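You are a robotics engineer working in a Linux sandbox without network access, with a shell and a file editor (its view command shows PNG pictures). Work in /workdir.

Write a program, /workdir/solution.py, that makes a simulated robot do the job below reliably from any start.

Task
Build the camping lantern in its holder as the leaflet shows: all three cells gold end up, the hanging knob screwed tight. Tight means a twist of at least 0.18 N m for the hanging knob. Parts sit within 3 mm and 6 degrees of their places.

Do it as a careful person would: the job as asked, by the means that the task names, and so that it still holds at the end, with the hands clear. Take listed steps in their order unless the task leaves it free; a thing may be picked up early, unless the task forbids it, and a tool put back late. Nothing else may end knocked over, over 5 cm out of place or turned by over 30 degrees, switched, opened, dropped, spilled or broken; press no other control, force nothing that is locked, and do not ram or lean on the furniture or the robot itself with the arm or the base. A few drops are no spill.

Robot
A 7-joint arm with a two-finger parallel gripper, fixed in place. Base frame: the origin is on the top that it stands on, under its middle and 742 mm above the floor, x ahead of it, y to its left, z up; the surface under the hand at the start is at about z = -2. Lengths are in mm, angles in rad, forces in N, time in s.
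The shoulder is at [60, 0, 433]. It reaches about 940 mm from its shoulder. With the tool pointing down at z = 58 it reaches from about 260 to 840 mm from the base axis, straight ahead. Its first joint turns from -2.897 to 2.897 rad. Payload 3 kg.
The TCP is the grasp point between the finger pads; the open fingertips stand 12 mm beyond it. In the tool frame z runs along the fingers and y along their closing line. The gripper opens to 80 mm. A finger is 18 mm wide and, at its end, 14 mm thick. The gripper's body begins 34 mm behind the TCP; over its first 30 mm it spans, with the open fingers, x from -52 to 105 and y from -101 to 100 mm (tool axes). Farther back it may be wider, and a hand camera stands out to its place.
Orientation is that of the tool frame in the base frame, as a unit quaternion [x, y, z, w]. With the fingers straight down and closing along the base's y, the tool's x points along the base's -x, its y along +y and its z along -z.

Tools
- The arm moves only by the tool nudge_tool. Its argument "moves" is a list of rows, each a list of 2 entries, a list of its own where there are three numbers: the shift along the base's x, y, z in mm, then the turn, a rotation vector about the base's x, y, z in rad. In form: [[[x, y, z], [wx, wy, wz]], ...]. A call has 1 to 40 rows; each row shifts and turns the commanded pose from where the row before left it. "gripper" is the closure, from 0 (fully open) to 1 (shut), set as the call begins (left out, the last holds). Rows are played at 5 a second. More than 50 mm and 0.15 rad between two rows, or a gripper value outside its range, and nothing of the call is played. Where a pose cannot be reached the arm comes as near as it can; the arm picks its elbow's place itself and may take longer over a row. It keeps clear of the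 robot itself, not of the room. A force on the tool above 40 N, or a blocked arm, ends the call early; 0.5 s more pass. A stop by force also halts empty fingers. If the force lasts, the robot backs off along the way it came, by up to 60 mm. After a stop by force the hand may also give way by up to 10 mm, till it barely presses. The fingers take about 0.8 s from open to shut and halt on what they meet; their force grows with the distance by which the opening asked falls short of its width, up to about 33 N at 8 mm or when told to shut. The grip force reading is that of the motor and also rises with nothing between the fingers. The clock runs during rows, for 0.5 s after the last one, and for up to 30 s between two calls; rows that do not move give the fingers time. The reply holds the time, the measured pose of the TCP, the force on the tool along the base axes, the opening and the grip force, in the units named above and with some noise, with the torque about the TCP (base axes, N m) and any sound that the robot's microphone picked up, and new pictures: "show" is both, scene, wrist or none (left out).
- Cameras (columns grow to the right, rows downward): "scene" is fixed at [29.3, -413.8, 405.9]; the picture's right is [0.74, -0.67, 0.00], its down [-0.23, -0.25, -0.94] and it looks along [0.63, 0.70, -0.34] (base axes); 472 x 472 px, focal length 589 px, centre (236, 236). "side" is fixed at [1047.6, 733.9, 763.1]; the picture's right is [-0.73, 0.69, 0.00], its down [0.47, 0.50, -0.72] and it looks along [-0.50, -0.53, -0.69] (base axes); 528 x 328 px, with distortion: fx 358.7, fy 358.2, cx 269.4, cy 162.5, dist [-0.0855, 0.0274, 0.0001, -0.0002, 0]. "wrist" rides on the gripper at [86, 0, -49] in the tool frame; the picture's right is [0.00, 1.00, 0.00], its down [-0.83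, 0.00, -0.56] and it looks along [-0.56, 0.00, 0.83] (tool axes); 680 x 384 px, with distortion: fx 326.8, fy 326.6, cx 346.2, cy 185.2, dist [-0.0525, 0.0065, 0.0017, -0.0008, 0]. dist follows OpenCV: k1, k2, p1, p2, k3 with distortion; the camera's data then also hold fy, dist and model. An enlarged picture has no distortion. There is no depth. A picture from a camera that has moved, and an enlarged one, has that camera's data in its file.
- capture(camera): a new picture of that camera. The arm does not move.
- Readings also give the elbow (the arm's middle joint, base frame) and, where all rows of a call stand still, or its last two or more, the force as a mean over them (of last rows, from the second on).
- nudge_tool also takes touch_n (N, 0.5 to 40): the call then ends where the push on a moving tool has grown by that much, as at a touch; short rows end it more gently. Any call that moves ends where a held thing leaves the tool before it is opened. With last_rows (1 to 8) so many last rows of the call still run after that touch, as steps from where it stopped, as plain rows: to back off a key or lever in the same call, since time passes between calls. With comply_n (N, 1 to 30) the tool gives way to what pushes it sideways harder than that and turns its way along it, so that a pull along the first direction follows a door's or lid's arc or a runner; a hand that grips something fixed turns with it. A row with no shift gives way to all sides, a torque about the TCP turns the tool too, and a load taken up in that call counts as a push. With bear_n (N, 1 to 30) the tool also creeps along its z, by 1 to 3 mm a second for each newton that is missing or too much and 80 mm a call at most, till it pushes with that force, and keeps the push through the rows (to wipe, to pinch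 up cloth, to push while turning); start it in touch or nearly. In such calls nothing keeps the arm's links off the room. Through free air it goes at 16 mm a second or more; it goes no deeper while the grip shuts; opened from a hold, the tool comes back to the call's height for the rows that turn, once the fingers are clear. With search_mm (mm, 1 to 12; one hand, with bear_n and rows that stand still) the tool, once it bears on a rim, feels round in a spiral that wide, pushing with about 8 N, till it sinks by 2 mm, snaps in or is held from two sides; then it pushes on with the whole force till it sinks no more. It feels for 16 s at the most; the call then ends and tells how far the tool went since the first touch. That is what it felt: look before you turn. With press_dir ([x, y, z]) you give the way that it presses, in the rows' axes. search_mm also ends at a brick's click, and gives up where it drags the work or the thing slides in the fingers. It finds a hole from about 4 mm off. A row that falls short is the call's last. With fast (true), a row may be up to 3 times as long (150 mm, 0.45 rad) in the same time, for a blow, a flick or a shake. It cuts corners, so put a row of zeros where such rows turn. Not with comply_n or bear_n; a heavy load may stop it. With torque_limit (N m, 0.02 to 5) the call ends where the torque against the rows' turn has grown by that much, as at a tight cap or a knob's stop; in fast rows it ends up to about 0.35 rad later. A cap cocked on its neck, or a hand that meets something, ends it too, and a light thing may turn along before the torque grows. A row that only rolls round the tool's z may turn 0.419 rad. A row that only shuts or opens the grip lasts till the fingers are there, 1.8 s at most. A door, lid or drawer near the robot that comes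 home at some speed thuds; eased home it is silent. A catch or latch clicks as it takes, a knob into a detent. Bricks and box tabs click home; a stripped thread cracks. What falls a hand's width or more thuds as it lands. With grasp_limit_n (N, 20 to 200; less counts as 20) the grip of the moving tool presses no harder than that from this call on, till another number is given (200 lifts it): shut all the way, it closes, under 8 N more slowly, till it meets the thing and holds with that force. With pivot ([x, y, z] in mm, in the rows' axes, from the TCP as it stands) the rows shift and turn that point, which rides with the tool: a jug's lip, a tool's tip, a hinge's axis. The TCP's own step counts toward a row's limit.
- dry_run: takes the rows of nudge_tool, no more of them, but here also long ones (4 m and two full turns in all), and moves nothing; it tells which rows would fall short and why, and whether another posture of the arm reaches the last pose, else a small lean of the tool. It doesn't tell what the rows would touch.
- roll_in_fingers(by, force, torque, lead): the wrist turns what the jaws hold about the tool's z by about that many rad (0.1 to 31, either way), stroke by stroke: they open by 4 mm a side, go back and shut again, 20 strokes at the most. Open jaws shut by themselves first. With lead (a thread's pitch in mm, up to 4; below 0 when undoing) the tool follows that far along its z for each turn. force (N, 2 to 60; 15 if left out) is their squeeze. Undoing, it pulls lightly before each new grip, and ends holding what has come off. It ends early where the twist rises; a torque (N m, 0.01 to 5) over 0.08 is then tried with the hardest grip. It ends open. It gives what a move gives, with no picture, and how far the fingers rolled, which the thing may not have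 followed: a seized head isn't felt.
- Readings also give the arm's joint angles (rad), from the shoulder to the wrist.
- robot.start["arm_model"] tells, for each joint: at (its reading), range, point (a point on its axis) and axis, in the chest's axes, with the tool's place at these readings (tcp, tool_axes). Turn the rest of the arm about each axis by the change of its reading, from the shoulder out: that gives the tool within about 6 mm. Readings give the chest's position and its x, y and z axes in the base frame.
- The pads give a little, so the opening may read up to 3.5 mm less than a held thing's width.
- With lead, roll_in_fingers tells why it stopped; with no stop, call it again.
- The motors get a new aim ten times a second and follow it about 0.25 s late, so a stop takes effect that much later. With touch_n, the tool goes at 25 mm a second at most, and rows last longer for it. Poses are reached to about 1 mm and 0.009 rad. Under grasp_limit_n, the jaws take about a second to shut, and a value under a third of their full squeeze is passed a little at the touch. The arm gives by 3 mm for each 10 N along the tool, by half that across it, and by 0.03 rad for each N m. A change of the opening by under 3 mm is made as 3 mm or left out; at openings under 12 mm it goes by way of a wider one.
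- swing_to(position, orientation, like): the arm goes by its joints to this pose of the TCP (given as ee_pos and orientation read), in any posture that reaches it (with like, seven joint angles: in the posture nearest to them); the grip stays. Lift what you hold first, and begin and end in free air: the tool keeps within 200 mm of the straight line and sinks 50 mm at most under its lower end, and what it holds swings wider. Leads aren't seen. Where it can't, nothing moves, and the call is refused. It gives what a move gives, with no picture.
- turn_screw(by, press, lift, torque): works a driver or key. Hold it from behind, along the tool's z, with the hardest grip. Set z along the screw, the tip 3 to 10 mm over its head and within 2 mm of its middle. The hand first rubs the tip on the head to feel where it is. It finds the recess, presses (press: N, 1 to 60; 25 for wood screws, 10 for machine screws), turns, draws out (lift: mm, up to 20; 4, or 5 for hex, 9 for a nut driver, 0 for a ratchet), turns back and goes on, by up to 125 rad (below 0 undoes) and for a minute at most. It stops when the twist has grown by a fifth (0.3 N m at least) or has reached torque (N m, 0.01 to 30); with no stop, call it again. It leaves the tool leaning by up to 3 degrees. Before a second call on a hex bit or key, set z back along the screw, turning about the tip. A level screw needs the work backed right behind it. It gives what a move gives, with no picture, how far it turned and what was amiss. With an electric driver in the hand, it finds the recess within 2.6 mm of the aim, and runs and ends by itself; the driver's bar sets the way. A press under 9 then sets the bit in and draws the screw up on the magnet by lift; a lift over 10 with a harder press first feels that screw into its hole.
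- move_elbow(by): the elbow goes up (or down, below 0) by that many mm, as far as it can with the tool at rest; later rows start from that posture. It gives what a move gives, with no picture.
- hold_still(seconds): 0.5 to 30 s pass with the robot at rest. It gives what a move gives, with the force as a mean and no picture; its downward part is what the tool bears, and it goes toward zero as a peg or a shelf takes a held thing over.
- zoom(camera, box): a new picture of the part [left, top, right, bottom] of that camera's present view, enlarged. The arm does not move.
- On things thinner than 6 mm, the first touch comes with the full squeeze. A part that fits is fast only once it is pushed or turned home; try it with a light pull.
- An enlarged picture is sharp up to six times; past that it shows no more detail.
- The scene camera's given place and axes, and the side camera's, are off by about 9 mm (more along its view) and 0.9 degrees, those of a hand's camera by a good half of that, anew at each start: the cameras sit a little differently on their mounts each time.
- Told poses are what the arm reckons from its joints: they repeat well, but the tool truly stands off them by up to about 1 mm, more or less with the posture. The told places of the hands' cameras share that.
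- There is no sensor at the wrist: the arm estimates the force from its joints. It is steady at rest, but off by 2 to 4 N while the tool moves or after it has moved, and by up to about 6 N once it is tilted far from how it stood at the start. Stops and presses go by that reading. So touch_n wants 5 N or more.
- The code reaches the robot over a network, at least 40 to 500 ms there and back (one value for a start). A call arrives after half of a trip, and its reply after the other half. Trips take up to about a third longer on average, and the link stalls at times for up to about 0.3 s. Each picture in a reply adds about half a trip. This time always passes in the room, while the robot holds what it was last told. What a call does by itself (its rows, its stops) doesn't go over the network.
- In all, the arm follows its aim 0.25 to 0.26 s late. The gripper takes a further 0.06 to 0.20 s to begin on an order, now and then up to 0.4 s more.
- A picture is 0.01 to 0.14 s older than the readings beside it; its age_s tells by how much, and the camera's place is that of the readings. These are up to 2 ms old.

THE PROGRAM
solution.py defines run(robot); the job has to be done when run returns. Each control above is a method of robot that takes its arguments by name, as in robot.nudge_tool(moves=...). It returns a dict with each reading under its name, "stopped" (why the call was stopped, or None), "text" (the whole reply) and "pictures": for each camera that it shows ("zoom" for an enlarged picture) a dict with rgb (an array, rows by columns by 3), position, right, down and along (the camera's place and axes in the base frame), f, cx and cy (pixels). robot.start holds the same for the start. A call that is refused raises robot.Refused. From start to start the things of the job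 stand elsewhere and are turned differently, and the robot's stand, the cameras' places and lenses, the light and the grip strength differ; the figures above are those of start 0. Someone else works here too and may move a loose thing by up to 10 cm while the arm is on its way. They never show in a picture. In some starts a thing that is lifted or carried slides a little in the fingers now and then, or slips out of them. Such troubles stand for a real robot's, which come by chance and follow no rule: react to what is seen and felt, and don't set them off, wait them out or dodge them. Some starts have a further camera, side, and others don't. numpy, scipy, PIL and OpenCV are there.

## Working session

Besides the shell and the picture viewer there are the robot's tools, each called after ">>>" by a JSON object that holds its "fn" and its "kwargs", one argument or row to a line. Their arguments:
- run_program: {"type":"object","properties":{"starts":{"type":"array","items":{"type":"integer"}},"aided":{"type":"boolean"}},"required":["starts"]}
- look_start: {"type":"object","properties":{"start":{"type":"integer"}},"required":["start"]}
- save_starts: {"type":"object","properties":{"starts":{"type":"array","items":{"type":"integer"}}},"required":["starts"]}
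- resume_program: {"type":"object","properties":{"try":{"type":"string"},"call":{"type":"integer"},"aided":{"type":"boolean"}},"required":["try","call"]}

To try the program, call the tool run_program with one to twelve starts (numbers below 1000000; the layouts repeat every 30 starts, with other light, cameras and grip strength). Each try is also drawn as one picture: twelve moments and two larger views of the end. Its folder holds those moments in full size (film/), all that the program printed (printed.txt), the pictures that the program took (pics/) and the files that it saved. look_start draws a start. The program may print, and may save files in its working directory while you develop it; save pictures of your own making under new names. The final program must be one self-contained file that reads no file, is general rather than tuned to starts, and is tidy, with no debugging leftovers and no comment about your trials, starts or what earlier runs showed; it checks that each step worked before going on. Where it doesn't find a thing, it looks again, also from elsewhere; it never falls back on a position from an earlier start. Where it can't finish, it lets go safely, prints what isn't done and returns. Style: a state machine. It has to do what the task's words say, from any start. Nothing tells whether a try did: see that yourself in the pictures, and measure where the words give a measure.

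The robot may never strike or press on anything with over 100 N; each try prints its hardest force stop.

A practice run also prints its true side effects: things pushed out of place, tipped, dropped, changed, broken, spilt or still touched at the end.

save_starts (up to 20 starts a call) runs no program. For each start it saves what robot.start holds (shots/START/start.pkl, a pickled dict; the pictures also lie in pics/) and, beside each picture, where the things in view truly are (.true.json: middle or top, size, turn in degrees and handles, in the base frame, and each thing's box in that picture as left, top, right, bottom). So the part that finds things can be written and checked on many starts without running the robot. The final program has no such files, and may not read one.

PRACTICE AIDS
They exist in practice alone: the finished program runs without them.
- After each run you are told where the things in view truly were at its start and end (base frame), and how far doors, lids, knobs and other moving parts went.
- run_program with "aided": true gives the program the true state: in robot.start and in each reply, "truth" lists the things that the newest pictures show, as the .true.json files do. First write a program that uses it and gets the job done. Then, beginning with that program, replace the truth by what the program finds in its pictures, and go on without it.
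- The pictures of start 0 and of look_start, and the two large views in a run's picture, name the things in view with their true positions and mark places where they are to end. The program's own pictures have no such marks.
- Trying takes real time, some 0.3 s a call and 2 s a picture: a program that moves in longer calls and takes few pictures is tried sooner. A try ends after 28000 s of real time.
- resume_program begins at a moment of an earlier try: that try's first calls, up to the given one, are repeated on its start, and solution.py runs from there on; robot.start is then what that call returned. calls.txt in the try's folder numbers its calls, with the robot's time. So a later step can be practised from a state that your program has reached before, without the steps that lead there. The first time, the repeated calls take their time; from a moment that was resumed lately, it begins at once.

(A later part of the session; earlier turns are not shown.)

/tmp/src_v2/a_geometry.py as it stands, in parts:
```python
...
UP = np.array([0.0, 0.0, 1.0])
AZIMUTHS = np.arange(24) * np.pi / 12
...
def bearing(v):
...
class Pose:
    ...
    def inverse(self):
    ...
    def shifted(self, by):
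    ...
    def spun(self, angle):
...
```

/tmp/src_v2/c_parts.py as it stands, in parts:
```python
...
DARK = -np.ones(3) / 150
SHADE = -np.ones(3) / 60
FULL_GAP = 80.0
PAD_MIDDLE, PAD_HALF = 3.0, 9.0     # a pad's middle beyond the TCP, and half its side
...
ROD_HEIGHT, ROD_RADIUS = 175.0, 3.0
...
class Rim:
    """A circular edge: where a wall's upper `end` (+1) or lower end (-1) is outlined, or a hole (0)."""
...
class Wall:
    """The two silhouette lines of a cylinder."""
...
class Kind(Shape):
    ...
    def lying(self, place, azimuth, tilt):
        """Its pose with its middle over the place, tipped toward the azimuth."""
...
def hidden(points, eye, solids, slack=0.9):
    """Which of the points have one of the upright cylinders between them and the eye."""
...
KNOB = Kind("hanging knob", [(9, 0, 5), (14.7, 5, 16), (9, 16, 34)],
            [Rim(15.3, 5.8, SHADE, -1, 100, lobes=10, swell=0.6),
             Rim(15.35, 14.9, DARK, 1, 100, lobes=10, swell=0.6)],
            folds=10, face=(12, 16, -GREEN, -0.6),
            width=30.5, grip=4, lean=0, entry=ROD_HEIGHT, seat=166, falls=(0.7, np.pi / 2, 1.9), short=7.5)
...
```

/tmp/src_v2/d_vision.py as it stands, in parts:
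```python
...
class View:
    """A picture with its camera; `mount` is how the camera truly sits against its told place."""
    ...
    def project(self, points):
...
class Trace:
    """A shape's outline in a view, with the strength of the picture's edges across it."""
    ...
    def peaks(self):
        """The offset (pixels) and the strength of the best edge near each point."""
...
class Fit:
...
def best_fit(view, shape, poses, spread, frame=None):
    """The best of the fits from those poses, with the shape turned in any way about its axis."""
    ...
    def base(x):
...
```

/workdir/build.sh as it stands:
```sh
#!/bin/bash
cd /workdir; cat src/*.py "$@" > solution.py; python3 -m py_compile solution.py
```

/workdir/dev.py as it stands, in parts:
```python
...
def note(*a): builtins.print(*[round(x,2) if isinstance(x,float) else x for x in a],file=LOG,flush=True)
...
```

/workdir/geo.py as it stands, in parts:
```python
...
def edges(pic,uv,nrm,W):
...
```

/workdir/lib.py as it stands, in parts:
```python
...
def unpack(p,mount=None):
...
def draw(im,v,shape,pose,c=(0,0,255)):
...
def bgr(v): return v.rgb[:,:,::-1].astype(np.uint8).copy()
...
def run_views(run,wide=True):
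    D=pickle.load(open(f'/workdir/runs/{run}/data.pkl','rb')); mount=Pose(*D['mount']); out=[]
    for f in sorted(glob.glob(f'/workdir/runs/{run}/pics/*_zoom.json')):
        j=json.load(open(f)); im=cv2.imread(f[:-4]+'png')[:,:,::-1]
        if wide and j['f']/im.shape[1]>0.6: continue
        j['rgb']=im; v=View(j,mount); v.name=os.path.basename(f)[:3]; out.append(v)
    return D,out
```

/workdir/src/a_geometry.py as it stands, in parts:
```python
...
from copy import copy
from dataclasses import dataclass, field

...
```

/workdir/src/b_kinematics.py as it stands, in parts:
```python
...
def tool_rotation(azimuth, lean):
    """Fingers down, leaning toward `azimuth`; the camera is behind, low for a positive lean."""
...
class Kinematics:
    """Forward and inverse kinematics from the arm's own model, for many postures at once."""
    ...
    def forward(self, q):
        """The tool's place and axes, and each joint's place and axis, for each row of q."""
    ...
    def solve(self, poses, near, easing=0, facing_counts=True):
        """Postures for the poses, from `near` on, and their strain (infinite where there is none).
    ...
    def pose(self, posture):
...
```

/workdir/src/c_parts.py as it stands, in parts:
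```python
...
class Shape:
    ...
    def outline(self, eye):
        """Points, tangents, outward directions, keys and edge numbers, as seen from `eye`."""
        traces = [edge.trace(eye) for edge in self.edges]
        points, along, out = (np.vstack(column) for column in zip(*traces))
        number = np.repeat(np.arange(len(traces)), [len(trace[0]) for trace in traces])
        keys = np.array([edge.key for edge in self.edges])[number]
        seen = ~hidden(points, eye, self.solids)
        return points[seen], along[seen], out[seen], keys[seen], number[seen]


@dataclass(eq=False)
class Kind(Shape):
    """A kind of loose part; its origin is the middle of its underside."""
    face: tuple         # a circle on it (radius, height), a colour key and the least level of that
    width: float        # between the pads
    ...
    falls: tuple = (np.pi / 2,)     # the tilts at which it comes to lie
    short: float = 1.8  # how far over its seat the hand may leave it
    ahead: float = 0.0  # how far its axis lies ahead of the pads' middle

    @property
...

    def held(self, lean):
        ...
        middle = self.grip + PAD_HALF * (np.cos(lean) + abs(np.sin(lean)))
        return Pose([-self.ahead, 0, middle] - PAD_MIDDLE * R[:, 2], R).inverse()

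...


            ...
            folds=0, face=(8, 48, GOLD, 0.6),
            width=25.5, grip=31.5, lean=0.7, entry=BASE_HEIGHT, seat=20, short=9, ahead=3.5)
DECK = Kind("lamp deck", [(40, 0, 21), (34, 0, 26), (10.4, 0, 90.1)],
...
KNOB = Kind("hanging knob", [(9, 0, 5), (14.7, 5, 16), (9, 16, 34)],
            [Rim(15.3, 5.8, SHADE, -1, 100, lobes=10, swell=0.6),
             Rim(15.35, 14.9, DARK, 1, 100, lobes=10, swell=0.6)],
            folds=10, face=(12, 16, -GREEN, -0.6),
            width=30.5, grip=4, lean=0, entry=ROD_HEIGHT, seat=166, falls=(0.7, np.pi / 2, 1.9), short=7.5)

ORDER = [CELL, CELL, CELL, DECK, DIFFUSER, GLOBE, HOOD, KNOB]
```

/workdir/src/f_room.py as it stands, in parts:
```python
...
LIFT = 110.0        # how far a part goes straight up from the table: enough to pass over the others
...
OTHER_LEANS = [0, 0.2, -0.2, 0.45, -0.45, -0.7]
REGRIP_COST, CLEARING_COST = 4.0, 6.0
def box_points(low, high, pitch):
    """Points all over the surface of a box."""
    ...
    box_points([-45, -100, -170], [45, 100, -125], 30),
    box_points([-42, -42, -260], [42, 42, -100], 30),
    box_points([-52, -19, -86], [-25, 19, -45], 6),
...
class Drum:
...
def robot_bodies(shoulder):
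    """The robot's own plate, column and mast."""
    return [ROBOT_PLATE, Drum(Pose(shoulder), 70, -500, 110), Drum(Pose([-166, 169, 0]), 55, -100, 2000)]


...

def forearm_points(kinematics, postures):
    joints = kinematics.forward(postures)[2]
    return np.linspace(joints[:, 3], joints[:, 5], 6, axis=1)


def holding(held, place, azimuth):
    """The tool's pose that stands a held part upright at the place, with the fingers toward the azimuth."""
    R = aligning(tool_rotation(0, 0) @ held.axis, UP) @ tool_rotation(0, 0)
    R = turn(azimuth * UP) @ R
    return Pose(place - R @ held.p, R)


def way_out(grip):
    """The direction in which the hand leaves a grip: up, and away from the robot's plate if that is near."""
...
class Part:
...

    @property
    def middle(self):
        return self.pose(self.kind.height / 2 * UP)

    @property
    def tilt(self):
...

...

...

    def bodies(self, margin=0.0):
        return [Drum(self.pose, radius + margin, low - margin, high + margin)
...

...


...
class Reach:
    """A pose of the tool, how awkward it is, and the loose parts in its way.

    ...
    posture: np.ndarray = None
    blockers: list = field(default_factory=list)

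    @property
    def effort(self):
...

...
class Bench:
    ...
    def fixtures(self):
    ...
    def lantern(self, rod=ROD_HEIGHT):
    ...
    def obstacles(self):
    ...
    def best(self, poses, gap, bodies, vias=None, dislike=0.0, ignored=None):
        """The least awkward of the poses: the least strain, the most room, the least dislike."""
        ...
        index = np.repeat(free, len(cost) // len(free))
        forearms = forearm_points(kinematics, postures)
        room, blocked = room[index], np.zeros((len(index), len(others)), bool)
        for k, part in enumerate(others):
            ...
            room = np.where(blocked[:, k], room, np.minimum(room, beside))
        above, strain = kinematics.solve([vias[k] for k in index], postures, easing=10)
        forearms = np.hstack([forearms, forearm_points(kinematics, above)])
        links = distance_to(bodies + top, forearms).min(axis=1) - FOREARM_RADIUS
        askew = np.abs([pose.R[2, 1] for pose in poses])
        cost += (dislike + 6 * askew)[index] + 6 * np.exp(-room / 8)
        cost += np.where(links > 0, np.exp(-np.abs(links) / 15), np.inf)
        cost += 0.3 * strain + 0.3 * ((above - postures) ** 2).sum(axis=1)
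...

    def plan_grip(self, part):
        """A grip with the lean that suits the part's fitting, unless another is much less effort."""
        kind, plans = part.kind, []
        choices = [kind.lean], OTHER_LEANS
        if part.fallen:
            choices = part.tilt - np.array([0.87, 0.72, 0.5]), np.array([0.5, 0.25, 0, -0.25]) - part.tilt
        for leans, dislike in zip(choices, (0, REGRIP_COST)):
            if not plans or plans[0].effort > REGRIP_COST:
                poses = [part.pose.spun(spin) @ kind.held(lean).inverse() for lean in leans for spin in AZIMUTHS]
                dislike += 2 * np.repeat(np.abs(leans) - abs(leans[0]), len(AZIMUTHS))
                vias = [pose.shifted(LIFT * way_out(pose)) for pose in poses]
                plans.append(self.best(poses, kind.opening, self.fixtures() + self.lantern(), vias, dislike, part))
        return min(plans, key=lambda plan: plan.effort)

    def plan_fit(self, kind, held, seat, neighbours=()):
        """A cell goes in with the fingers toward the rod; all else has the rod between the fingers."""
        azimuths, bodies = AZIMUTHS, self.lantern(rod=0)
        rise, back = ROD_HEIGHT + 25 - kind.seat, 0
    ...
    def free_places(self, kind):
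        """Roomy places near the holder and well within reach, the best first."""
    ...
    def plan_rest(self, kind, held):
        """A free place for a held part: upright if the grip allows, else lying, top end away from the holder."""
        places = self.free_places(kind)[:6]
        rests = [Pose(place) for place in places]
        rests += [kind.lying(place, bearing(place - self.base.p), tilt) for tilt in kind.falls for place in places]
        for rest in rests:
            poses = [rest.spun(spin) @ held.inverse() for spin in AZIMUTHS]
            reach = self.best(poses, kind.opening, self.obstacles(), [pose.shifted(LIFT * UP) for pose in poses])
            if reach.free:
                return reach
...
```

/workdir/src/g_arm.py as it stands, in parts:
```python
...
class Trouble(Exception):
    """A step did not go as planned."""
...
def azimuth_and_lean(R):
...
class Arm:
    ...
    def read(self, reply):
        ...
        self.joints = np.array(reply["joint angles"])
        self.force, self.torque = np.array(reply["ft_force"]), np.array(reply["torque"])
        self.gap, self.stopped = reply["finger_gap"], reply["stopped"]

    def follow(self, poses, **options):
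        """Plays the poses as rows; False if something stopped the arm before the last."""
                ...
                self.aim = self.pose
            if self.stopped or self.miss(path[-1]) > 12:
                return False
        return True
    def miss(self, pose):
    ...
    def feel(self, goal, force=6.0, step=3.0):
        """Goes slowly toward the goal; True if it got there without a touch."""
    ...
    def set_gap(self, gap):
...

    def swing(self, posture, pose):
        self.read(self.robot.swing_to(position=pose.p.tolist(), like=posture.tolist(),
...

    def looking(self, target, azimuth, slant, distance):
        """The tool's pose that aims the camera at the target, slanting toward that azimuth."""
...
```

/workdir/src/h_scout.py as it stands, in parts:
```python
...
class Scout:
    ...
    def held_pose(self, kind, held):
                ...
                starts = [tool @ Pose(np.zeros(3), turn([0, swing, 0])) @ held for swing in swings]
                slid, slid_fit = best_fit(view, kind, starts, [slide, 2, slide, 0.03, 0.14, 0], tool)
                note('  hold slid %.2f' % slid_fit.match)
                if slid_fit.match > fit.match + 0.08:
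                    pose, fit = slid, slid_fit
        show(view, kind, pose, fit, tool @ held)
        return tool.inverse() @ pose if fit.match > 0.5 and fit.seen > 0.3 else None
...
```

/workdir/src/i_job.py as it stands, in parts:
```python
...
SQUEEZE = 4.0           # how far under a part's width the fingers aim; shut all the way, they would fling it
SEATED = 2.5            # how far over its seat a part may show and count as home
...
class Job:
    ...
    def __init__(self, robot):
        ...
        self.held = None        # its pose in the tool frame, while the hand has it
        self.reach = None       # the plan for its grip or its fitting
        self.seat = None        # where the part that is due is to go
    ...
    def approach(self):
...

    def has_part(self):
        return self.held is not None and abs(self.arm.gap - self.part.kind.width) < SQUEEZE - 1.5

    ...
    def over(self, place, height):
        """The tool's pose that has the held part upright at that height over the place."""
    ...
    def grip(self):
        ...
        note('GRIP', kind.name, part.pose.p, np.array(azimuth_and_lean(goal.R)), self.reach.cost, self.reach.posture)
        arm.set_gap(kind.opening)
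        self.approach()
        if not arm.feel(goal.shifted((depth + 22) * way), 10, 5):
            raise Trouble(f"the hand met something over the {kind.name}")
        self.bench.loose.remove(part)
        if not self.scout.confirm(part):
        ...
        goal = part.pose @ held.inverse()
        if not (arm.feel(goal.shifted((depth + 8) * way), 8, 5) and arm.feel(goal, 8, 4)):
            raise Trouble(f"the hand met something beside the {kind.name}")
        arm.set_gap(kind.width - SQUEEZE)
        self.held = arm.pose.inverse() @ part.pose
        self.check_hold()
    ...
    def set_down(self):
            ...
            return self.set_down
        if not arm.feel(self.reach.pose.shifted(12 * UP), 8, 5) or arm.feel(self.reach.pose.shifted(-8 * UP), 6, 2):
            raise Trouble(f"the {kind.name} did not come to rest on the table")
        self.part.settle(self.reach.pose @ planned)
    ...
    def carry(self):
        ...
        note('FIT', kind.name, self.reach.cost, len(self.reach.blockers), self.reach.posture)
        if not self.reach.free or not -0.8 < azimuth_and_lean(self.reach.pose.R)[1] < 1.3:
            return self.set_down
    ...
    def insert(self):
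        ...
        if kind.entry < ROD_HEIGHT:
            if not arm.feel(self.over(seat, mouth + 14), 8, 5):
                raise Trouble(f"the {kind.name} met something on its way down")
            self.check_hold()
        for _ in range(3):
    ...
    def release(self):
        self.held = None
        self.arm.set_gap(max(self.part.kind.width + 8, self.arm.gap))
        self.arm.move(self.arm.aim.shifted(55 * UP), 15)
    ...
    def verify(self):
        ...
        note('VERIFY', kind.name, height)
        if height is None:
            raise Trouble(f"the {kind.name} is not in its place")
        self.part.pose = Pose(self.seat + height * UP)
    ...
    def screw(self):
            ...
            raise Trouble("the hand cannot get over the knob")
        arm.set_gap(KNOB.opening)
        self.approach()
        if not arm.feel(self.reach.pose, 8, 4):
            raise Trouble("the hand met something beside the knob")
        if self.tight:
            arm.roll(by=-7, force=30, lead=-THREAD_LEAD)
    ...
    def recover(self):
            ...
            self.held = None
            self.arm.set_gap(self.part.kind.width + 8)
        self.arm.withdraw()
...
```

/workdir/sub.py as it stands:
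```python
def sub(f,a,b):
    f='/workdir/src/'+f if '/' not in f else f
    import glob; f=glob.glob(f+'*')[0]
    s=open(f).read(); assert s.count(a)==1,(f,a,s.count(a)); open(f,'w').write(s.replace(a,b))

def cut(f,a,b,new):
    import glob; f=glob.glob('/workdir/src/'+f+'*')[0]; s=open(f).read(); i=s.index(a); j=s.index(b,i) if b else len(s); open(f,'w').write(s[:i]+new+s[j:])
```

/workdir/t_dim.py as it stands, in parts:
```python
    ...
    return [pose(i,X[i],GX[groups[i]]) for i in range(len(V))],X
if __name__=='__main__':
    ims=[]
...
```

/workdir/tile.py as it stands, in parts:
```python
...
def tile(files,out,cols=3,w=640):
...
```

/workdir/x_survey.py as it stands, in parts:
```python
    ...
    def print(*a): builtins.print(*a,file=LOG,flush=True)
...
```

```bash
cd /workdir; sed -n '/GRIP hanging/,$p' runs/020_start3/log.txt | cut -c1-170 | head -70; grep -v '^   #' runs/020_start20/log.txt | sed -n '/TROUBLE/,$p' | head -12 | cut -c1-200;
```

```text
GRIP hanging knob [217.36 795.27  -0.12] [1.83 0.45] 5.24 [ 1.3   1.12  0.1   1.24  0.32  0.41 -0.78]
   #253 nudge 2 {'gripper': 0.34375} t416 [186.  765.9 307.8] F [-1.9 -0.1 -2.2] g 52.1  
  route [110] 59.0
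   #254 swing 0  t418 [217.5 793.9 129. ] F [-0.4 -0.2 -1. ] g 52.1 dq0.01 
   #255 nudge 12 {'touch_n': 10} t421 [217.4 794.1  70.9] F [-0.5 -1.  -0.5] g 52.1  
  see 256 hanging knob [218.29 795.39  -0.22] d(fwd,left,up) [-0.13 -0.93 -0.09] tilt [0. 0.] m0.94 w0.93 s1.00
   #257 nudge 3 {'touch_n': 8} t422 [218.4 794.6  56.7] F [-1.8 -0.1 -0.9] g 52.1  
   #258 nudge 10 {'touch_n': 8} t425 [218.7 794.1  18.8] F [ 0.1 -0.8 -2.1] g 52.1  
   #259 nudge 2 {'gripper': 0.66875} t427 [218.7 794.   18.8] F [ 0.2 -0.9 -1.9] g 30.4  
  hold steady 0.59
  hold slid 0.70
  hold slid 0.66
  see 260 hanging knob [220.23 788.54   1.34] d(fwd,left,up) [-7.03 -0.11  1.76] tilt [-1.6  -0.27] m0.70 w0.58 s0.54
   #261 nudge 6  t429 [217.7 793.5 128. ] F [-0.8  0.5 -2.4] g 30.4  
STATE carry
FIT hanging knob 4.23 0 [ 1.46  0.46  0.02  1.99  0.3   1.05 -2.64]
  route [231, 238, 259, 249] 25.71
   #262 swing 0  t432 [132.9 692.2 168.5] F [ 0.  -1.3 -0.6] g 30.4 dq0.04 
   #263 swing 0  t434 [ 70.  540.  217.3] F [ 2.1 -1.4 -0.6] g 30.4 dq0.07 
  hold steady 0.53
  hold slid 0.44
  hold slid 0.64
  see 264 hanging knob [ 79.65 549.57 201.13] d(fwd,left,up) [-7.27  0.4   0.71] tilt [ 5.63 -0.72] m0.64 w0.33 s0.56
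STATE carry
FIT hanging knob 3.4 0 [ 1.5   0.54  0.01  1.84  0.11  1.27 -3.  ]
  route [142] 24.52
   #265 swing 0  t436 [ 71.1 533.7 217.2] F [ 0.5 -5.5  0.4] g 30.4 dq0.03 
  hold steady 0.68
  hold slid 0.55
  hold slid 0.71
  see 266 hanging knob [ 72.57 545.32 199.29] d(fwd,left,up) [-0.16 -1.74 -0.28] tilt [-0.21  1.69] m0.68 w0.68 s0.43
STATE carry
FIT hanging knob 3.79 0 [ 1.51  0.54  0.01  1.84  0.08  1.28 -2.97]
  route [112] 23.79
   #267 swing 0  t438 [ 71.9 533.9 218.3] F [ 2.4 -4.1  1.3] g 30.4 dq0.03 
  hold steady 0.54
  hold slid 0.63
  hold slid 0.63
  see 268 hanging knob [ 78.45 563.85 199.13] d(fwd,left,up) [-18.89  -0.38  -1.34] tilt [7.59 3.98] m0.63 w0.59 s0.68
STATE carry
FIT hanging knob 1.32 0 [ 1.53  0.59  0.    1.76  0.05  1.46 -2.94]
  route [131] 23.03
   #269 swing 0  t440 [ 67.3 517.8 223.4] F [ 4.5 -4.   1.2] g 30.4 dq0.06 
  hold steady 0.37
  hold slid 0.39
  hold slid 0.47
  see 270 hanging knob [ 67.57 536.21 206.64] d(fwd,left,up) [ 9.54 -4.41  6.86] tilt [-18.18   2.23] m0.47 w0.62 s0.44
TROUBLE the hanging knob does not show in the fingers as it should
STATE recover
STATE set_down
  hold steady 0.38
  hold slid 0.43
  hold slid 0.60
  see 271 hanging knob [ 73.51 553.62 220.71] d(fwd,left,up) [-8.59 -2.89 20.8 ] tilt [27.54  0.55] m0.60 w0.60 s0.21
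TROUBLE there is no free place for the hanging knob
STATE recover
STATE set_down
  hold steady 0.38
  hold slid 0.41
  hold slid 0.65
  see 272 hanging knob [ 79.45 553.09 229.09] d(fwd,left,up) [-9.44  3.   29.19] tilt [28.95 -6.92] m0.65 w0.65 s0.20
TROUBLE there is no free place for the hanging knob
STATE recover
STATE set_down
  hold steady 0.41
  hold slid 0.39
  hold slid 0.64
  see 273 hanging knob [ 74.61 531.02 203.14] d(fwd,left,up) [13.15  3.38  3.24] tilt [-6.34 -2.45] m0.64 w0.45 s0.59
TROUBLE there is no free place for the hanging knob
STATE recover
TROUBLE the way up ended early (stopped in row 5: the held thing left the tool; the commanded pose is now the measured one)
STATE recover
STATE survey
  route [121] 22.85
  see 96 cell [730.42 197.9    7.58] d(fwd,left,up) [ 0.36  0.5  -3.03] tilt [-32.74  47.02] m0.99 w0.97 s1.00
FOUND cell [730.42 197.9   10.61] 1.57
STATE choose
CHOOSE cell [(1.0, 0), (inf, 0)] 2.95 0
STATE inspect
  route [110] 121.38
STATE grip
GRIP cell [748.41 361.29  -2.39] [1.83 0.7 ] 1.01 [ 0.28  1.13  0.12  1.09  0.72  1.01 -1.92]
```

```bash
cd /workdir && sed -n '/see 273/,$p' runs/020_start3/log.txt | grep -v '^   #\|hold\|route' | cut -c1-150 | head -30; for s in 7 11 12 17 19 22 26 6; do grep -A14 'GRIP hanging' runs/020_start$s/log.txt | grep 'see' | tail -1; done;  python3 tile.py /tmp/o.jpg 3 420 runs/020_start3/m{256,260,264,266,268}.jpg $(grep -A14 'GRIP hanging' runs/020_start7/log.txt | grep 'see' | tail -1 | awk '{printf "runs/020_start7/m%03d.jpg",$2}')
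```

```text
  see 273 hanging knob [ 74.61 531.02 203.14] d(fwd,left,up) [13.15  3.38  3.24] tilt [-6.34 -2.45] m0.64 w0.45 s0.59
TROUBLE there is no free place for the hanging knob
STATE recover
STATE set_down
  see 274 hanging knob [ 74.64 527.25 203.36] d(fwd,left,up) [3.66 0.9  0.22] tilt [-4.55 -5.1 ] m0.70 w0.52 s0.60
SETDOWN hanging knob [227.24 494.51  19.07] 0.08
  see 277 hanging knob [238.45 502.18 110.03] d(fwd,left,up) [-0.75 -1.54 -0.24] tilt [-0.03 -0.45] m0.65 w0.50 s0.54
STATE choose
CHOOSE hanging knob [(0.1, 0)] 3.45 0
STATE inspect
  see 287 hanging knob [239.56 497.59  -0.1 ] d(fwd,left,up) [-3.33 -1.29  0.02] tilt [0. 0.] m0.16 w0.16 s1.00
GONE hanging knob [238.27 500.92  -0.12]
  see 288 hanging knob [224.61 492.13  -0.54] d(fwd,left,up) [-0.21 -0.17 -0.42] tilt [0. 0.] m1.00 w1.00 s1.00
FOUND hanging knob [224.61 492.13  -0.12] 0.0
STATE choose
CHOOSE hanging knob [(0.1, 0)] 3.47 0
STATE inspect
STATE grip
GRIP hanging knob [224.26 492.43  -0.12] [2.62 0.  ] 0.12 [ 1.23  0.51  0.02  2.29 -0.03  0.34 -1.35]
  see 296 hanging knob [224.52 491.92  -0.51] d(fwd,left,up) [-0.48  0.3  -0.39] tilt [0. 0.] m0.97 w0.96 s1.00
  see 300 hanging knob [224.78 490.8    0.71] d(fwd,left,up) [-0.79  0.57  0.49] tilt [-0.05 -0.05] m0.86 w0.79 s0.62
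STATE carry
FIT hanging knob 3.67 0 [ 1.54  0.34  0.    2.24  0.    0.56 -1.34]
  see 304 hanging knob [ 75.34 544.86 199.87] d(fwd,left,up) [-0.38  0.05  0.18] tilt [-0.11  0.12] m1.00 w1.00 s0.60
STATE insert
  DOWN hanging knob [-0.22  0.45  9.57]
  SEARCH hanging knob [1.84 0.04 6.77]
STATE release
STATE verify
  see 311 hanging knob [ 74.16 545.12 171.42] d(fwd,left,up) [-0.05 -0.22  5.54] tilt [0. 0.] m0.97 w0.97 s1.00
  see 241 hanging knob [376.47 538.89  -4.13] d(fwd,left,up) [-0.84 -0.04  0.36] tilt [-0.08 -0.  ] m0.86 w0.80 s0.64
  see 250 hanging knob [416.69 422.27  -9.58] d(fwd,left,up) [-0.63  0.64  0.25] tilt [0.02 0.19] m0.90 w0.89 s0.65
  see 247 hanging knob [815.56  19.76  -7.29] d(fwd,left,up) [0.11 0.41 0.71] tilt [0.21 0.14] m0.85 w0.80 s0.53
  see 239 hanging knob [ 73.32 437.99  -1.71] d(fwd,left,up) [-0.74 -0.16  0.96] tilt [-0.02  0.12] m0.76 w0.66 s0.62
  see 264 hanging knob [465.15 150.74   0.29] d(fwd,left,up) [ 0.57 -0.29  0.11] tilt [0.02 0.09] m0.88 w0.91 s0.62
  see 291 hanging knob [ 241.14 -347.05   -3.36] d(fwd,left,up) [-0.63  0.49 -0.02] tilt [ 0.01 -0.16] m0.88 w0.86 s0.62
  see 241 hanging knob [799.16 128.17  -4.56] d(fwd,left,up) [ 0.23 -0.41  0.12] tilt [0.05 0.01] m0.87 w0.82 s0.59
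  see 242 hanging knob [537.21 424.8   -3.45] d(fwd,left,up) [-0.36 -0.21  1.2 ] tilt [-0.18 -0.04] m0.88 w0.83 s0.62
```

View /tmp/o.jpg

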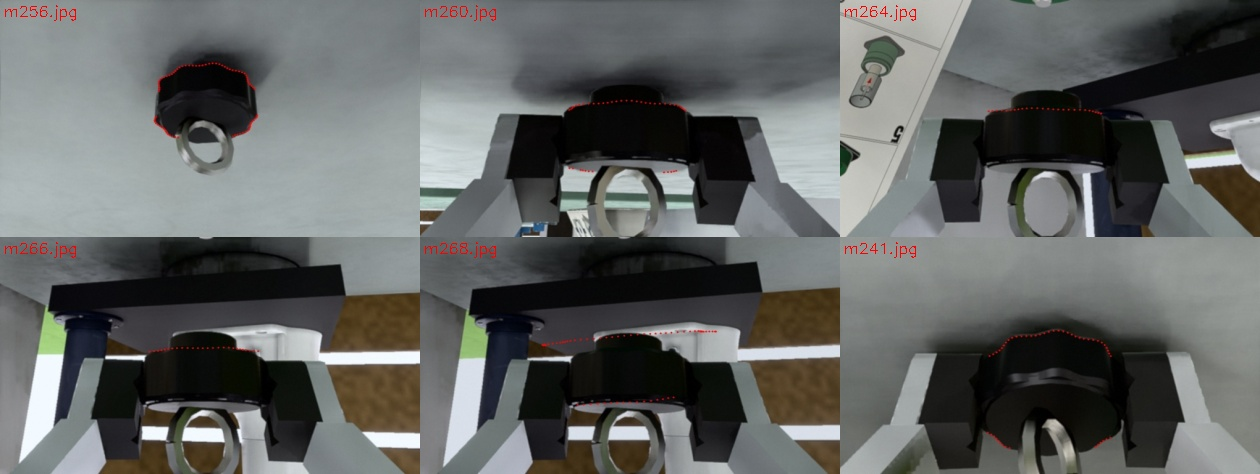

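```bash
cd /workdir && cat > t_edges.py <<'EOF'
from lib import *
def edge_report(kind,entries,spread=[1.5,1.5,1,0,0,0],use='prior'):
    ims=[]
    for run,e in entries:
        v=unpack(e['view']); pose,fit=best_fit(v,kind,[Pose(*e[use])],spread)
        t=Trace(v,kind,v.pose.inverse()@pose,1.5); off,st=t.peaks()
        print(run,e['n'],'m%.2f'%fit.match,(pose.p-e[use][0]),' '.join('%d:%+.2f/%.1f'%(k,np.median(off[t.number==k])/t.scale,np.median(st[t.number==k])) for k in np.unique(t.number)))
        ims.append(draw(bgr(v),v,kind,pose))
    return ims
def shown(run,name=None,ns=None):
    return [(run,e) for e in pickle.load(open(f'/workdir/runs/{run}/data.pkl','rb'))['shown'] if (name is None or e['name']==name) and (ns is None or e['n'] in ns)]
if __name__=='__main__':
    KNOB.edges[:]=[Rim(15.3, 5.4, SHADE, -1, 100, lobes=10, swell=0.6),Rim(15.35, 14.9, DARK, 1, 100, lobes=10, swell=0.6),Rim(9,0,SHADE,-1,48),Wall(9,1.5,4,SHADE,4),Wall(15.4,7,13,SHADE,6)]
    E=shown('020_start3',KNOB.name,(256,260,264,266,268,296,300,304,311))
    held=Pose(*E[1][1]['tool']).inverse()@Pose(*E[1][1]['prior'])
    for r,e in E[2:5]: P=Pose(*e['tool'])@held; e['prior']=(P.p,P.R)
    E[-1][1]['prior']=E[-1][1]['pose']
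    tile(edge_report(KNOB,E),'/tmp/o.jpg',3,520)
EOF
python3 t_edges.py
```

```text
020_start3 256 m0.80 [ 0.75  0.69 -0.24] 0:-0.03/1.6 1:-0.04/1.7 2:+0.45/0.7 4:+0.43/3.2
020_start3 260 m0.57 [-0.86  1.38 -0.3 ] 0:+0.18/1.7 1:-0.63/1.1 2:-0.22/1.1 3:-0.31/1.1
020_start3 264 m0.56 [-1.28 -0.93 -0.25] 0:+0.09/0.5 1:-0.19/1.5 2:-0.27/2.6 3:-0.15/0.9
020_start3 266 m0.73 [-0.45 -2.53 -0.26] 0:+0.20/1.0 1:-0.25/1.6 2:-0.09/4.5 3:-0.08/1.4
020_start3 268 m0.70 [-0.27 -2.25 -0.19] 0:+0.30/0.8 1:-0.29/1.6 2:-0.10/5.4 3:-0.12/1.0
020_start3 296 m0.91 [-0.11 -0.3  -0.7 ] 0:-0.03/2.1 1:-0.02/1.4 4:+0.46/2.7
020_start3 300 m0.81 [-0.43 -0.48  0.11] 0:-0.01/1.0 1:+0.04/1.3 2:+0.05/1.2
020_start3 304 m0.93 [-0.49  0.03 -0.19] 0:-0.01/7.7 1:+0.01/2.9 2:+0.11/7.6
020_start3 311 m0.88 [-0.38  0.1  -0.27] 0:-0.01/1.0 1:-0.03/1.3 4:+0.34/1.4
```

View /tmp/o.jpg

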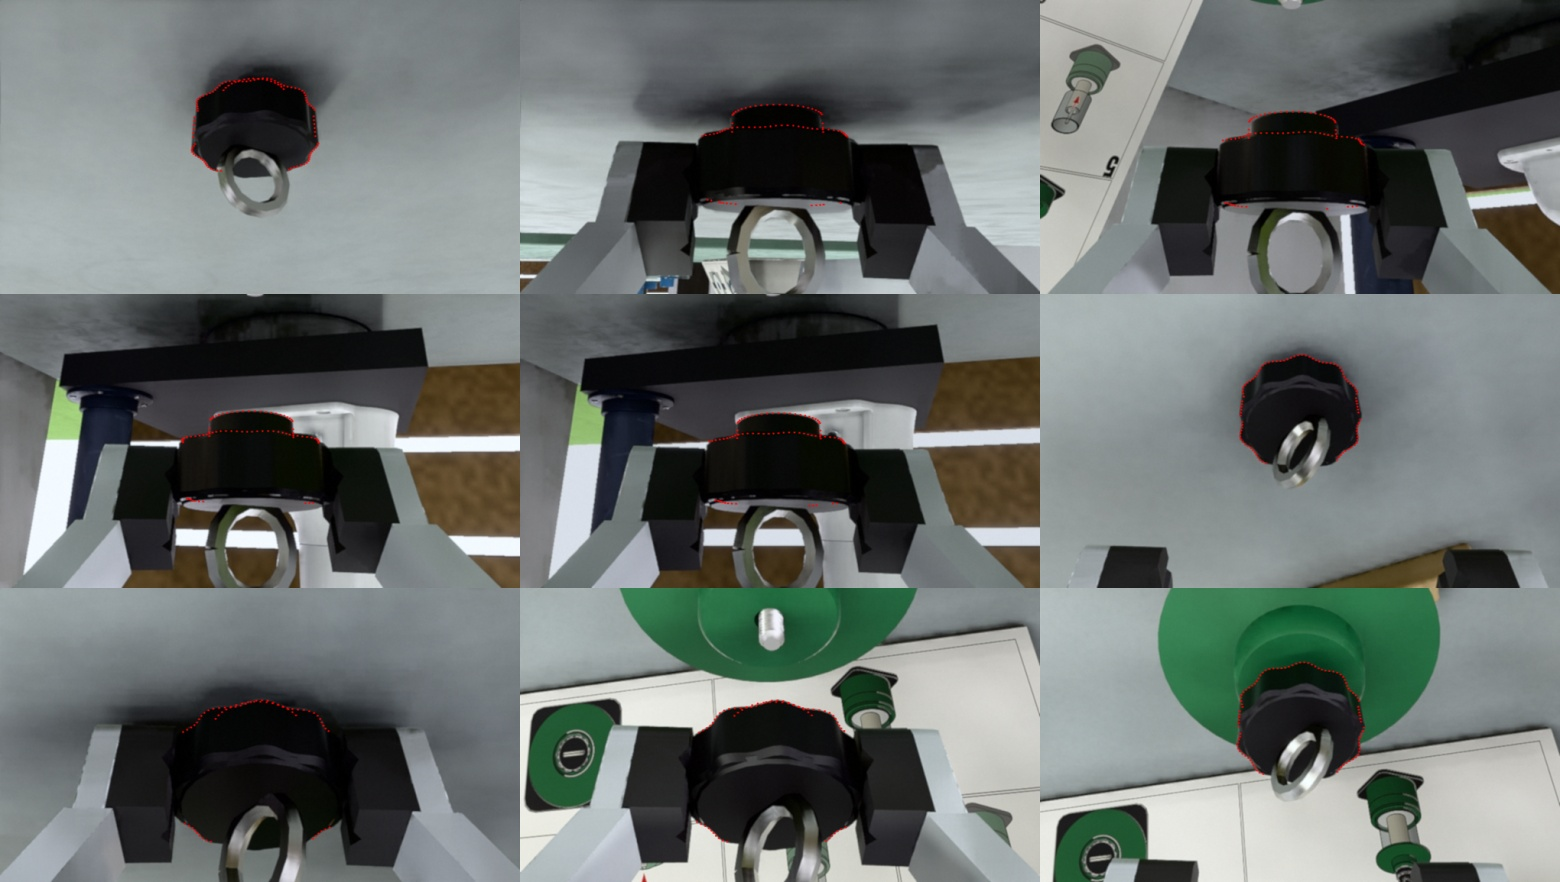

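```bash
cd /workdir && cat > e1.py <<'EOF'
from sub import *
# --- parts
sub('c_','''            [Rim(15.3, 5.8, SHADE, -1, 100, lobes=10, swell=0.6),
             Rim(15.35, 14.9, DARK, 1, 100, lobes=10, swell=0.6)],''','''            [Rim(8.9, 0.1, SHADE, -1, 48), Wall(8.9, 1.5, 4, SHADE, 4),
             Rim(15.3, 5.4, SHADE, -1, 100, lobes=10, swell=0.6), Wall(15.75, 7, 13, SHADE, 6),
             Rim(15.35, 14.9, DARK, 1, 100, lobes=10, swell=0.6)],''')
sub('c_','''        seen = ~hidden(points, eye, self.solids)
''','''        seen = ~hidden(points, eye, self.solids)
        if self is KNOB:    # black before black makes no edge
            seen &= ~hidden(points, 2 * points - eye, self.solids)
''')
sub('c_',"Pose([-self.ahead, 0, middle]","Pose([-self.ahead * np.sign(lean), 0, middle]")
sub('c_','''    short: float = 1.8 ''','''    leans: tuple = (-0.8, 1.35)     # the least and the most that the hand may lean to fit it
    short: float = 1.8 ''')
sub('c_','''    @property
    def opening(self):
        return min(self.width + 22, FULL_GAP)

''','')
sub('c_',"seat=20, short=9, ahead=3.5)","seat=20, leans=(0.55, 0.9), short=9, ahead=3.5)")
sub('c_',"seat=166, falls=(0.7, np.pi / 2, 1.9), short=7.5)","seat=166, falls=(0.7, np.pi / 2, 1.9),\n            leans=(-0.25, 0.25), short=7.5)")
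# --- room
cut('f_','def forearm_points','def holding','''def forearm_points(kinematics, postures):
    """The middles of balls that enclose the elbow and the forearm, which bulges to one side near the wrist."""
    _, _, joints, axes = kinematics.forward(postures)
    back, aside = np.array([[290, 230, 170, 110, 55, 0, 170, 110, 55, 0], [0, 0, 0, 0, 0, 0, 45, 60, 65, 70]])[..., None]
    elbow = joints[:, 3, None] + np.array([[-55], [55]]) * axes[:, 3, None]
    return np.hstack([elbow, joints[:, 5, None] - back * axes[:, 4, None] + aside * axes[:, 5, None]])


def opening(width):
    return min(width + 22, FULL_GAP)


''')
sub('f_',"box_points([-42, -42, -260], [42, 42, -100], 30)","box_points([-42, -42, -285], [42, 42, -100], 30)")
sub('f_',"Drum(Pose([-166, 169, 0]), 55, -100, 2000)","Drum(Pose([-166, 169, 0]), 35, -100, 2000)")
sub('f_','''    blockers: list = field(default_factory=list)
''','''    blockers: list = field(default_factory=list)
    width: float = 0.0      # of what it grips
''')
sub('f_','''    def bodies(self, margin=0.0):''','''    def grips(self):
        """Sets of the tool's poses, each with its dislike and its width; only the first suits the fitting."""
        kind = self.kind

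        def at_top(leans):
            poses = [self.pose.spun(spin) @ kind.held(lean).inverse() for lean in leans for spin in AZIMUTHS]
            return poses, 2 * np.repeat(np.abs(leans) - abs(leans[0]), len(AZIMUTHS)), kind.width

        def across(heights, azimuths, width):
            leans = np.array([0, 0.35, -0.35, -0.7])
            pads = self.pose(np.outer(heights, UP)) + 3 * UP
            turns = [tool_rotation(bearing(self.pose.axis) + azimuth, lean) for lean in leans for azimuth in azimuths]
            poses = [Pose(pad - PAD_MIDDLE * R[:, 2], R) for R in turns for pad in pads]
            return poses, REGRIP_COST + 2 * np.repeat(np.abs(leans), len(poses) // len(leans)), width

        if not self.fallen:
            return [at_top([kind.lean]), at_top(OTHER_LEANS)]
        if self.tilt > 2.8:
            return Part(kind, Pose(self.pose(kind.height * UP))).grips()
        handle = kind.height * np.array([0.2, 0.5, 0.8]) if len(kind.solids) == 1 else [kind.grip + 4]
        return [at_top(self.tilt - np.array([0.87, 0.72])), at_top(np.array([0.7, 0.5, 0.25]) - self.tilt),
                across(handle, AZIMUTHS[::12], kind.width)
                ] + [across([kind.height / 2], AZIMUTHS[6::12], kind.height)] * (len(kind.solids) == 1)

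    def bodies(self, margin=0.0):''')
cut('f_','''    def plan_grip(self, part):''','''    def plan_fit(''','''    def plan_grip(self, part):
        """A grip that suits the part's fitting, unless another is much less effort."""
        plan = Reach()
        for k, (poses, dislike, width) in enumerate(part.grips()):
            dislike = dislike + REGRIP_COST * (k > 0)
            if plan.effort > dislike.min():
                vias = [pose.shifted(LIFT * way_out(pose)) for pose in poses]
                other = self.best(poses, opening(width), self.fixtures() + self.lantern(), vias, dislike, part)
                plan = min(plan, replace(other, width=width), key=lambda reach: reach.effort)
        return plan

''')
sub('a_',"dataclass, field","dataclass, field, replace")
sub('f_','''            reach = self.best(poses, kind.opening, self.obstacles(), [pose.shifted(LIFT * UP) for pose in poses])
            if reach.free:''','''            vias = [pose.shifted(LIFT * UP) for pose in poses]
            reach = self.best(poses, opening(self.arm.gap), self.obstacles(), vias)
            if reach.free and self.plan_grip(Part(kind, rest)).effort < REGRIP_COST:''')
sub('f_','''        places = self.free_places(kind)[:6]
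        rests = [Pose(place) for place in places]
        rests += [kind.lying(place, bearing(place - self.base.p), tilt) for tilt in kind.falls for place in places]
''','''        places = self.free_places(kind)[:8]
        rests = [Pose(place) for place in places]
        rests += [kind.lying(place, bearing(place - self.base.p) + aside, tilt)
                  for aside in (0, np.pi / 2, -np.pi / 2) for tilt in kind.falls for place in places]
''')
sub('f_','''upright if the grip allows, else lying, top end away from the holder."""''','''upright if the grip allows, else lying; and easy to take again."""''')
sub('f_','''        forearms = forearm_points(kinematics, postures)
        room, blocked''','''        above, strain = kinematics.solve([vias[k] for k in index], postures, easing=10)
        below, _ = kinematics.solve([poses[k] for k in index], above)
        forearms = np.hstack([forearm_points(kinematics, q) for q in (postures, above, below)])
        room, blocked''')
sub('f_','''        above, strain = kinematics.solve([vias[k] for k in index], postures, easing=10)
        forearms = np.hstack([forearms, forearm_points(kinematics, above)])
''','')
sub('f_',"np.exp(-np.abs(links) / 15)","4 * np.exp(-np.abs(links) / 15)")
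# --- arm
cut('g_','''    def swing(self, posture, pose):''','''    def looking(''','''    def swing(self, posture, pose, halvings=3):
        """Goes by the joints to that posture and pose; in shorter swings if the robot refuses a long one."""
        try:
            self.read(self.robot.swing_to(position=pose.p.tolist(), like=posture.tolist(),
                                          orientation=Rotation.from_matrix(pose.R).as_quat().tolist()))
        except self.robot.Refused:
            if not halvings:
                raise
            halfway = (self.joints + posture) / 2
            self.swing(halfway, self.kinematics.pose(halfway), halvings - 1)
            self.swing(posture, pose, halvings - 1)
        self.aim = pose if self.miss(pose) < 6 and not self.stopped else self.pose
        if self.aim is not pose:
            raise Trouble(f"a swing ended early ({self.stopped})")

''')
sub('g_','''            if self.stopped or self.miss(path[-1]) > 12:
''','''            if self.stopped or self.leant or self.miss(path[-1]) > 12:
''')
sub('g_','''        self.gap, self.stopped = reply["finger_gap"], reply["stopped"]
''','''        self.gap, self.stopped = reply["finger_gap"], reply["stopped"]
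        self.leant = "leant on" in reply["text"]
''')
sub('g_','''        self.force, self.torque = np.array(reply["ft_force"]), np.array(reply["torque"])
''','')
# --- scout
sub('h_','''                slid, slid_fit = best_fit(view, kind, starts, [slide, 2, slide, 0.03, 0.14, 0], tool)
                note('  hold slid %.2f' % slid_fit.match)
                if slid_fit.match > fit.match + 0.08:
                    pose, fit = slid, slid_fit
''','''                other, other_fit = best_fit(view, kind, starts, [slide, 2, slide, 0.03, 0.14, 0], tool)
                note('  hold slid %.2f' % other_fit.match)
                if other_fit.match > max(fit.match + 0.08, 0.75):
                    pose, fit = other, other_fit
''')
# --- job
sub('i_','''        self.reach = None       # the plan''','''        self.width = 0.0        # and its width between the pads
        self.reach = None       # the plan''')
sub('i_',"abs(self.arm.gap - self.part.kind.width)","abs(self.arm.gap - self.width)")
sub('i_','''        arm.set_gap(kind.opening)
        self.approach()
''','''        self.width = self.reach.width
        arm.set_gap(opening(self.width))
        self.approach()
''')
sub('i_','''        if not arm.feel(goal.shifted((depth + 22) * way), 10, 5):
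            raise Trouble(f"the hand met something over the {kind.name}")
''','''        self.descend(goal.shifted((depth + 22) * way))
''')
sub('i_','''        if not (arm.feel(goal.shifted((depth + 8) * way), 8, 5) and arm.feel(goal, 8, 4)):
            raise Trouble(f"the hand met something beside the {kind.name}")
        arm.set_gap(kind.width - SQUEEZE)
''','''        self.descend(goal.shifted((depth + 8) * way))
        self.descend(goal)
        arm.set_gap(self.width - SQUEEZE)
''')
sub('i_','''    def has_part(self):''','''    def descend(self, goal):
        """Goes on from the approach where nothing should be met; if something is, that posture is avoided."""
        if not self.arm.feel(goal, 8, 4.5):
            self.arm.failed.append(self.reach.posture)
            raise Trouble(f"the way down is not free ({self.arm.stopped})")

    def has_part(self):''')
sub('i_','''        if not arm.feel(self.reach.pose.shifted(12 * UP), 8, 5) or arm.feel(self.reach.pose.shifted(-8 * UP), 6, 2):
''','''        self.descend(self.reach.pose.shifted(12 * UP))
        if arm.feel(self.reach.pose.shifted(-8 * UP), 6, 2):
''')
sub('i_',"arm.set_gap(kind.opening)","arm.set_gap(opening(self.width))")
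sub('i_',"not -0.8 < azimuth_and_lean(self.reach.pose.R)[1] < 1.3:","not kind.leans[0] < azimuth_and_lean(self.reach.pose.R)[1] < kind.leans[1]:")
sub('i_','''            if not arm.feel(self.over(seat, mouth + 14), 8, 5):
                raise Trouble(f"the {kind.name} met something on its way down")
''','''            self.descend(self.over(seat, mouth + 14))
''')
sub('i_',"self.arm.set_gap(max(self.part.kind.width + 8, self.arm.gap))","self.arm.set_gap(max(self.width + 8, self.arm.gap))")
sub('i_',"self.arm.set_gap(self.part.kind.width + 8)","self.arm.set_gap(self.width + 8)")
sub('i_','''        arm.set_gap(KNOB.opening)
        self.approach()
        if not arm.feel(self.reach.pose, 8, 4):
            raise Trouble("the hand met something beside the knob")
''','''        arm.set_gap(opening(KNOB.width))
        self.approach()
        self.descend(self.reach.pose)
''')
sub('i_',"        if height is None:\n","        if height is None or height < -SEATED:\n")
sub('f_',"azimuths, bodies = AZIMUTHS, self.lantern(rod=0)","azimuths, bodies = AZIMUTHS, self.lantern(rod=ROD_HEIGHT - 8)")
EOF
python3 e1.py; : > dev_x.py; ./build.sh dev.py dev_x.py; cat > t_mast.py <<'EOF'
from lib import *
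fs=[]
for s,c in ((4,'scene'),(10,'scene'),(7,'side'),(10,'side'),(0,'side'),(3,'scene')):
    S=pickle.load(open(f'shots/{s}/start.pkl','rb')); K=Kinematics(S)
    v=View(S['pictures'][c]); P=forearm_points(K,np.array([S['joint angles']]))[0]; im=bgr(v)
    for u,p in zip(v.project(P),P): cv2.circle(im,tuple(int(x) for x in u),int(62*v.f/np.linalg.norm(p-v.pose.p)),(0,0,255),1)
    fs.append(im)
tile(fs,'/tmp/o.jpg',3,430)
EOF
python3 t_mast.py; (python3 t_plan.py 0 15 > /tmp/p1.txt 2>&1 &) ; python3 t_plan.py 15 30 > /tmp/p2.txt 2>&1; sleep 5; cat /tmp/p1.txt /tmp/p2.txt
```

```text
 0 n8 b 22 [  49 2.9 -2.5| 3.3][ 168 2.2 -2.7| 2.9][ -73 2.9  1.5| 3.0] deck 5.6
 1 n8 b 16 [  13 3.3 -2.7| 4.5][ 134 2.2 -2.9| 3.5*][-109 3.0 -3.5| 4.6]
 2 n8 b 84 [  -4 3.8 -2.7| 6.1][ 117 2.3 -2.6| 2.9][-125 2.9 -3.4| 3.6] deck 5.2
 3 n8 b 89 [-151 2.5 -3.2| 3.0][ -31 6.0  1.5| 8.9][  91 2.3 -2.6| 2.4*] deck 8.4 knob 5.4
 4 n8 b 23 [-175 2.2 -3.1| 2.3][ -57 3.0  1.6| 3.2][  66 2.4 -2.6| 2.6] hood 5.2
 5 n8 b-24 [  11 3.2 -2.7| 4.5][ 132 2.1 -2.8| 2.2][-111 3.1 -3.4| 4.3]
 6 n8 b 34 [-136 3.2 -3.2| 3.9][ -15 4.0 -3.5| 4.8*][ 107 2.2 -2.7| 3.5] hood 4.7
 7 n8 b 75 [ 176 2.5 -3.2| 3.3][ -66 5.1 -3.5|   -][  57 2.7 -2.5| 2.8*]
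 8 n8 b 60 [   8 4.3 -2.8| 4.9][ 129 2.3 -2.7| 2.3][-113 3.3 -3.5| 3.8]
 9 n8 b 76 [  50 2.8 -2.5| 2.9][ 169 2.3 -2.8| 2.4][ -73 6.5 -3.5|   -] cell 4.8
10 n8 b 34 [-144 2.3 -3.2| 3.8][ -24 3.8 -3.5| 4.0][  99 3.0 -2.6| 3.7] cell 2.1*
12 n8 b 14 [-168 2.1 -3.0| 2.7][ -50 3.0  1.4| 3.4][  73 2.2 -2.5| 2.4] hood 5.7
13 n8 b 32 [-174 2.2 -3.0| 3.5][ -56 3.2  1.7| 3.6][  67 2.4 -2.6| 2.6] cell 4.3
15 n8 b 72 [-173 2.6 -2.9| 2.9][ -54 4.6 -3.5| 6.7][  68 2.7 -2.5| 2.6*] cell 4.3 knob 5.3
16 n8 b 16 [  14 3.9 -2.8| 4.6][ 135 2.2 -2.8| 2.8][-108 3.1  1.6| 3.5] deck 5.0
17 n8 b 72 [  51 2.4 -2.4| 2.9][ 170 2.3 -2.7| 3.4][ -71 5.4 -0.6|   -] deck 5.1
18 n8 b 72 [  -1 3.7 -2.7| 5.4][ 120 2.3 -2.7| 2.3][-123 3.5 -3.3| 5.3]
19 n8 b 37 [ 175 2.2 -2.9| 2.3][ -66 4.2  1.9| 5.6][  57 2.7 -2.6| 4.4]
21 n8 b 20 [-173 2.3 -3.0| 2.8][ -55 3.1  1.6| 3.6][  68 2.4 -2.6| 2.7]
22 n8 b-77 [  16 3.1 -2.7| 4.0*][ 137 2.0 -2.8| 2.0][-106 3.3  1.6| 3.6] cell 7.4
23 n8 b 59 [  10 3.3 -2.8| 4.9][ 132 2.2 -2.8| 2.2][-112 3.8 -3.5| 5.1] deck 4.5
24 n8 b 71 [   6 3.3 -2.6| 5.0][ 127 2.3 -2.5| 3.6][-115 3.6 -3.5| 4.6*] cell 4.3
25 n8 b 16 [-163 2.3 -3.1| 2.4][ -45 3.2  1.5| 3.6*][  79 2.4 -2.7| 2.7]
26 n8 b 25 [-168 3.5 -3.5| 2.5*][ -50 3.0  1.2| 3.2][  73 2.4 -2.5| 2.6]
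27 n8 b 21 [  11 3.2 -2.6| 6.5][ 133 2.4 -2.5| 2.2*][-110 3.2 -3.5| 4.2]
28 n8 b 41 [  39 2.6 -2.5| 3.1][ 158 2.2 -2.7| 2.3][ -84 3.0  1.6| 3.3]
29 n8 b 80 [-136 2.8 -3.3| 3.5*][ -15 4.6 -3.5| 5.4][ 107 2.3 -2.6| 2.4]
```

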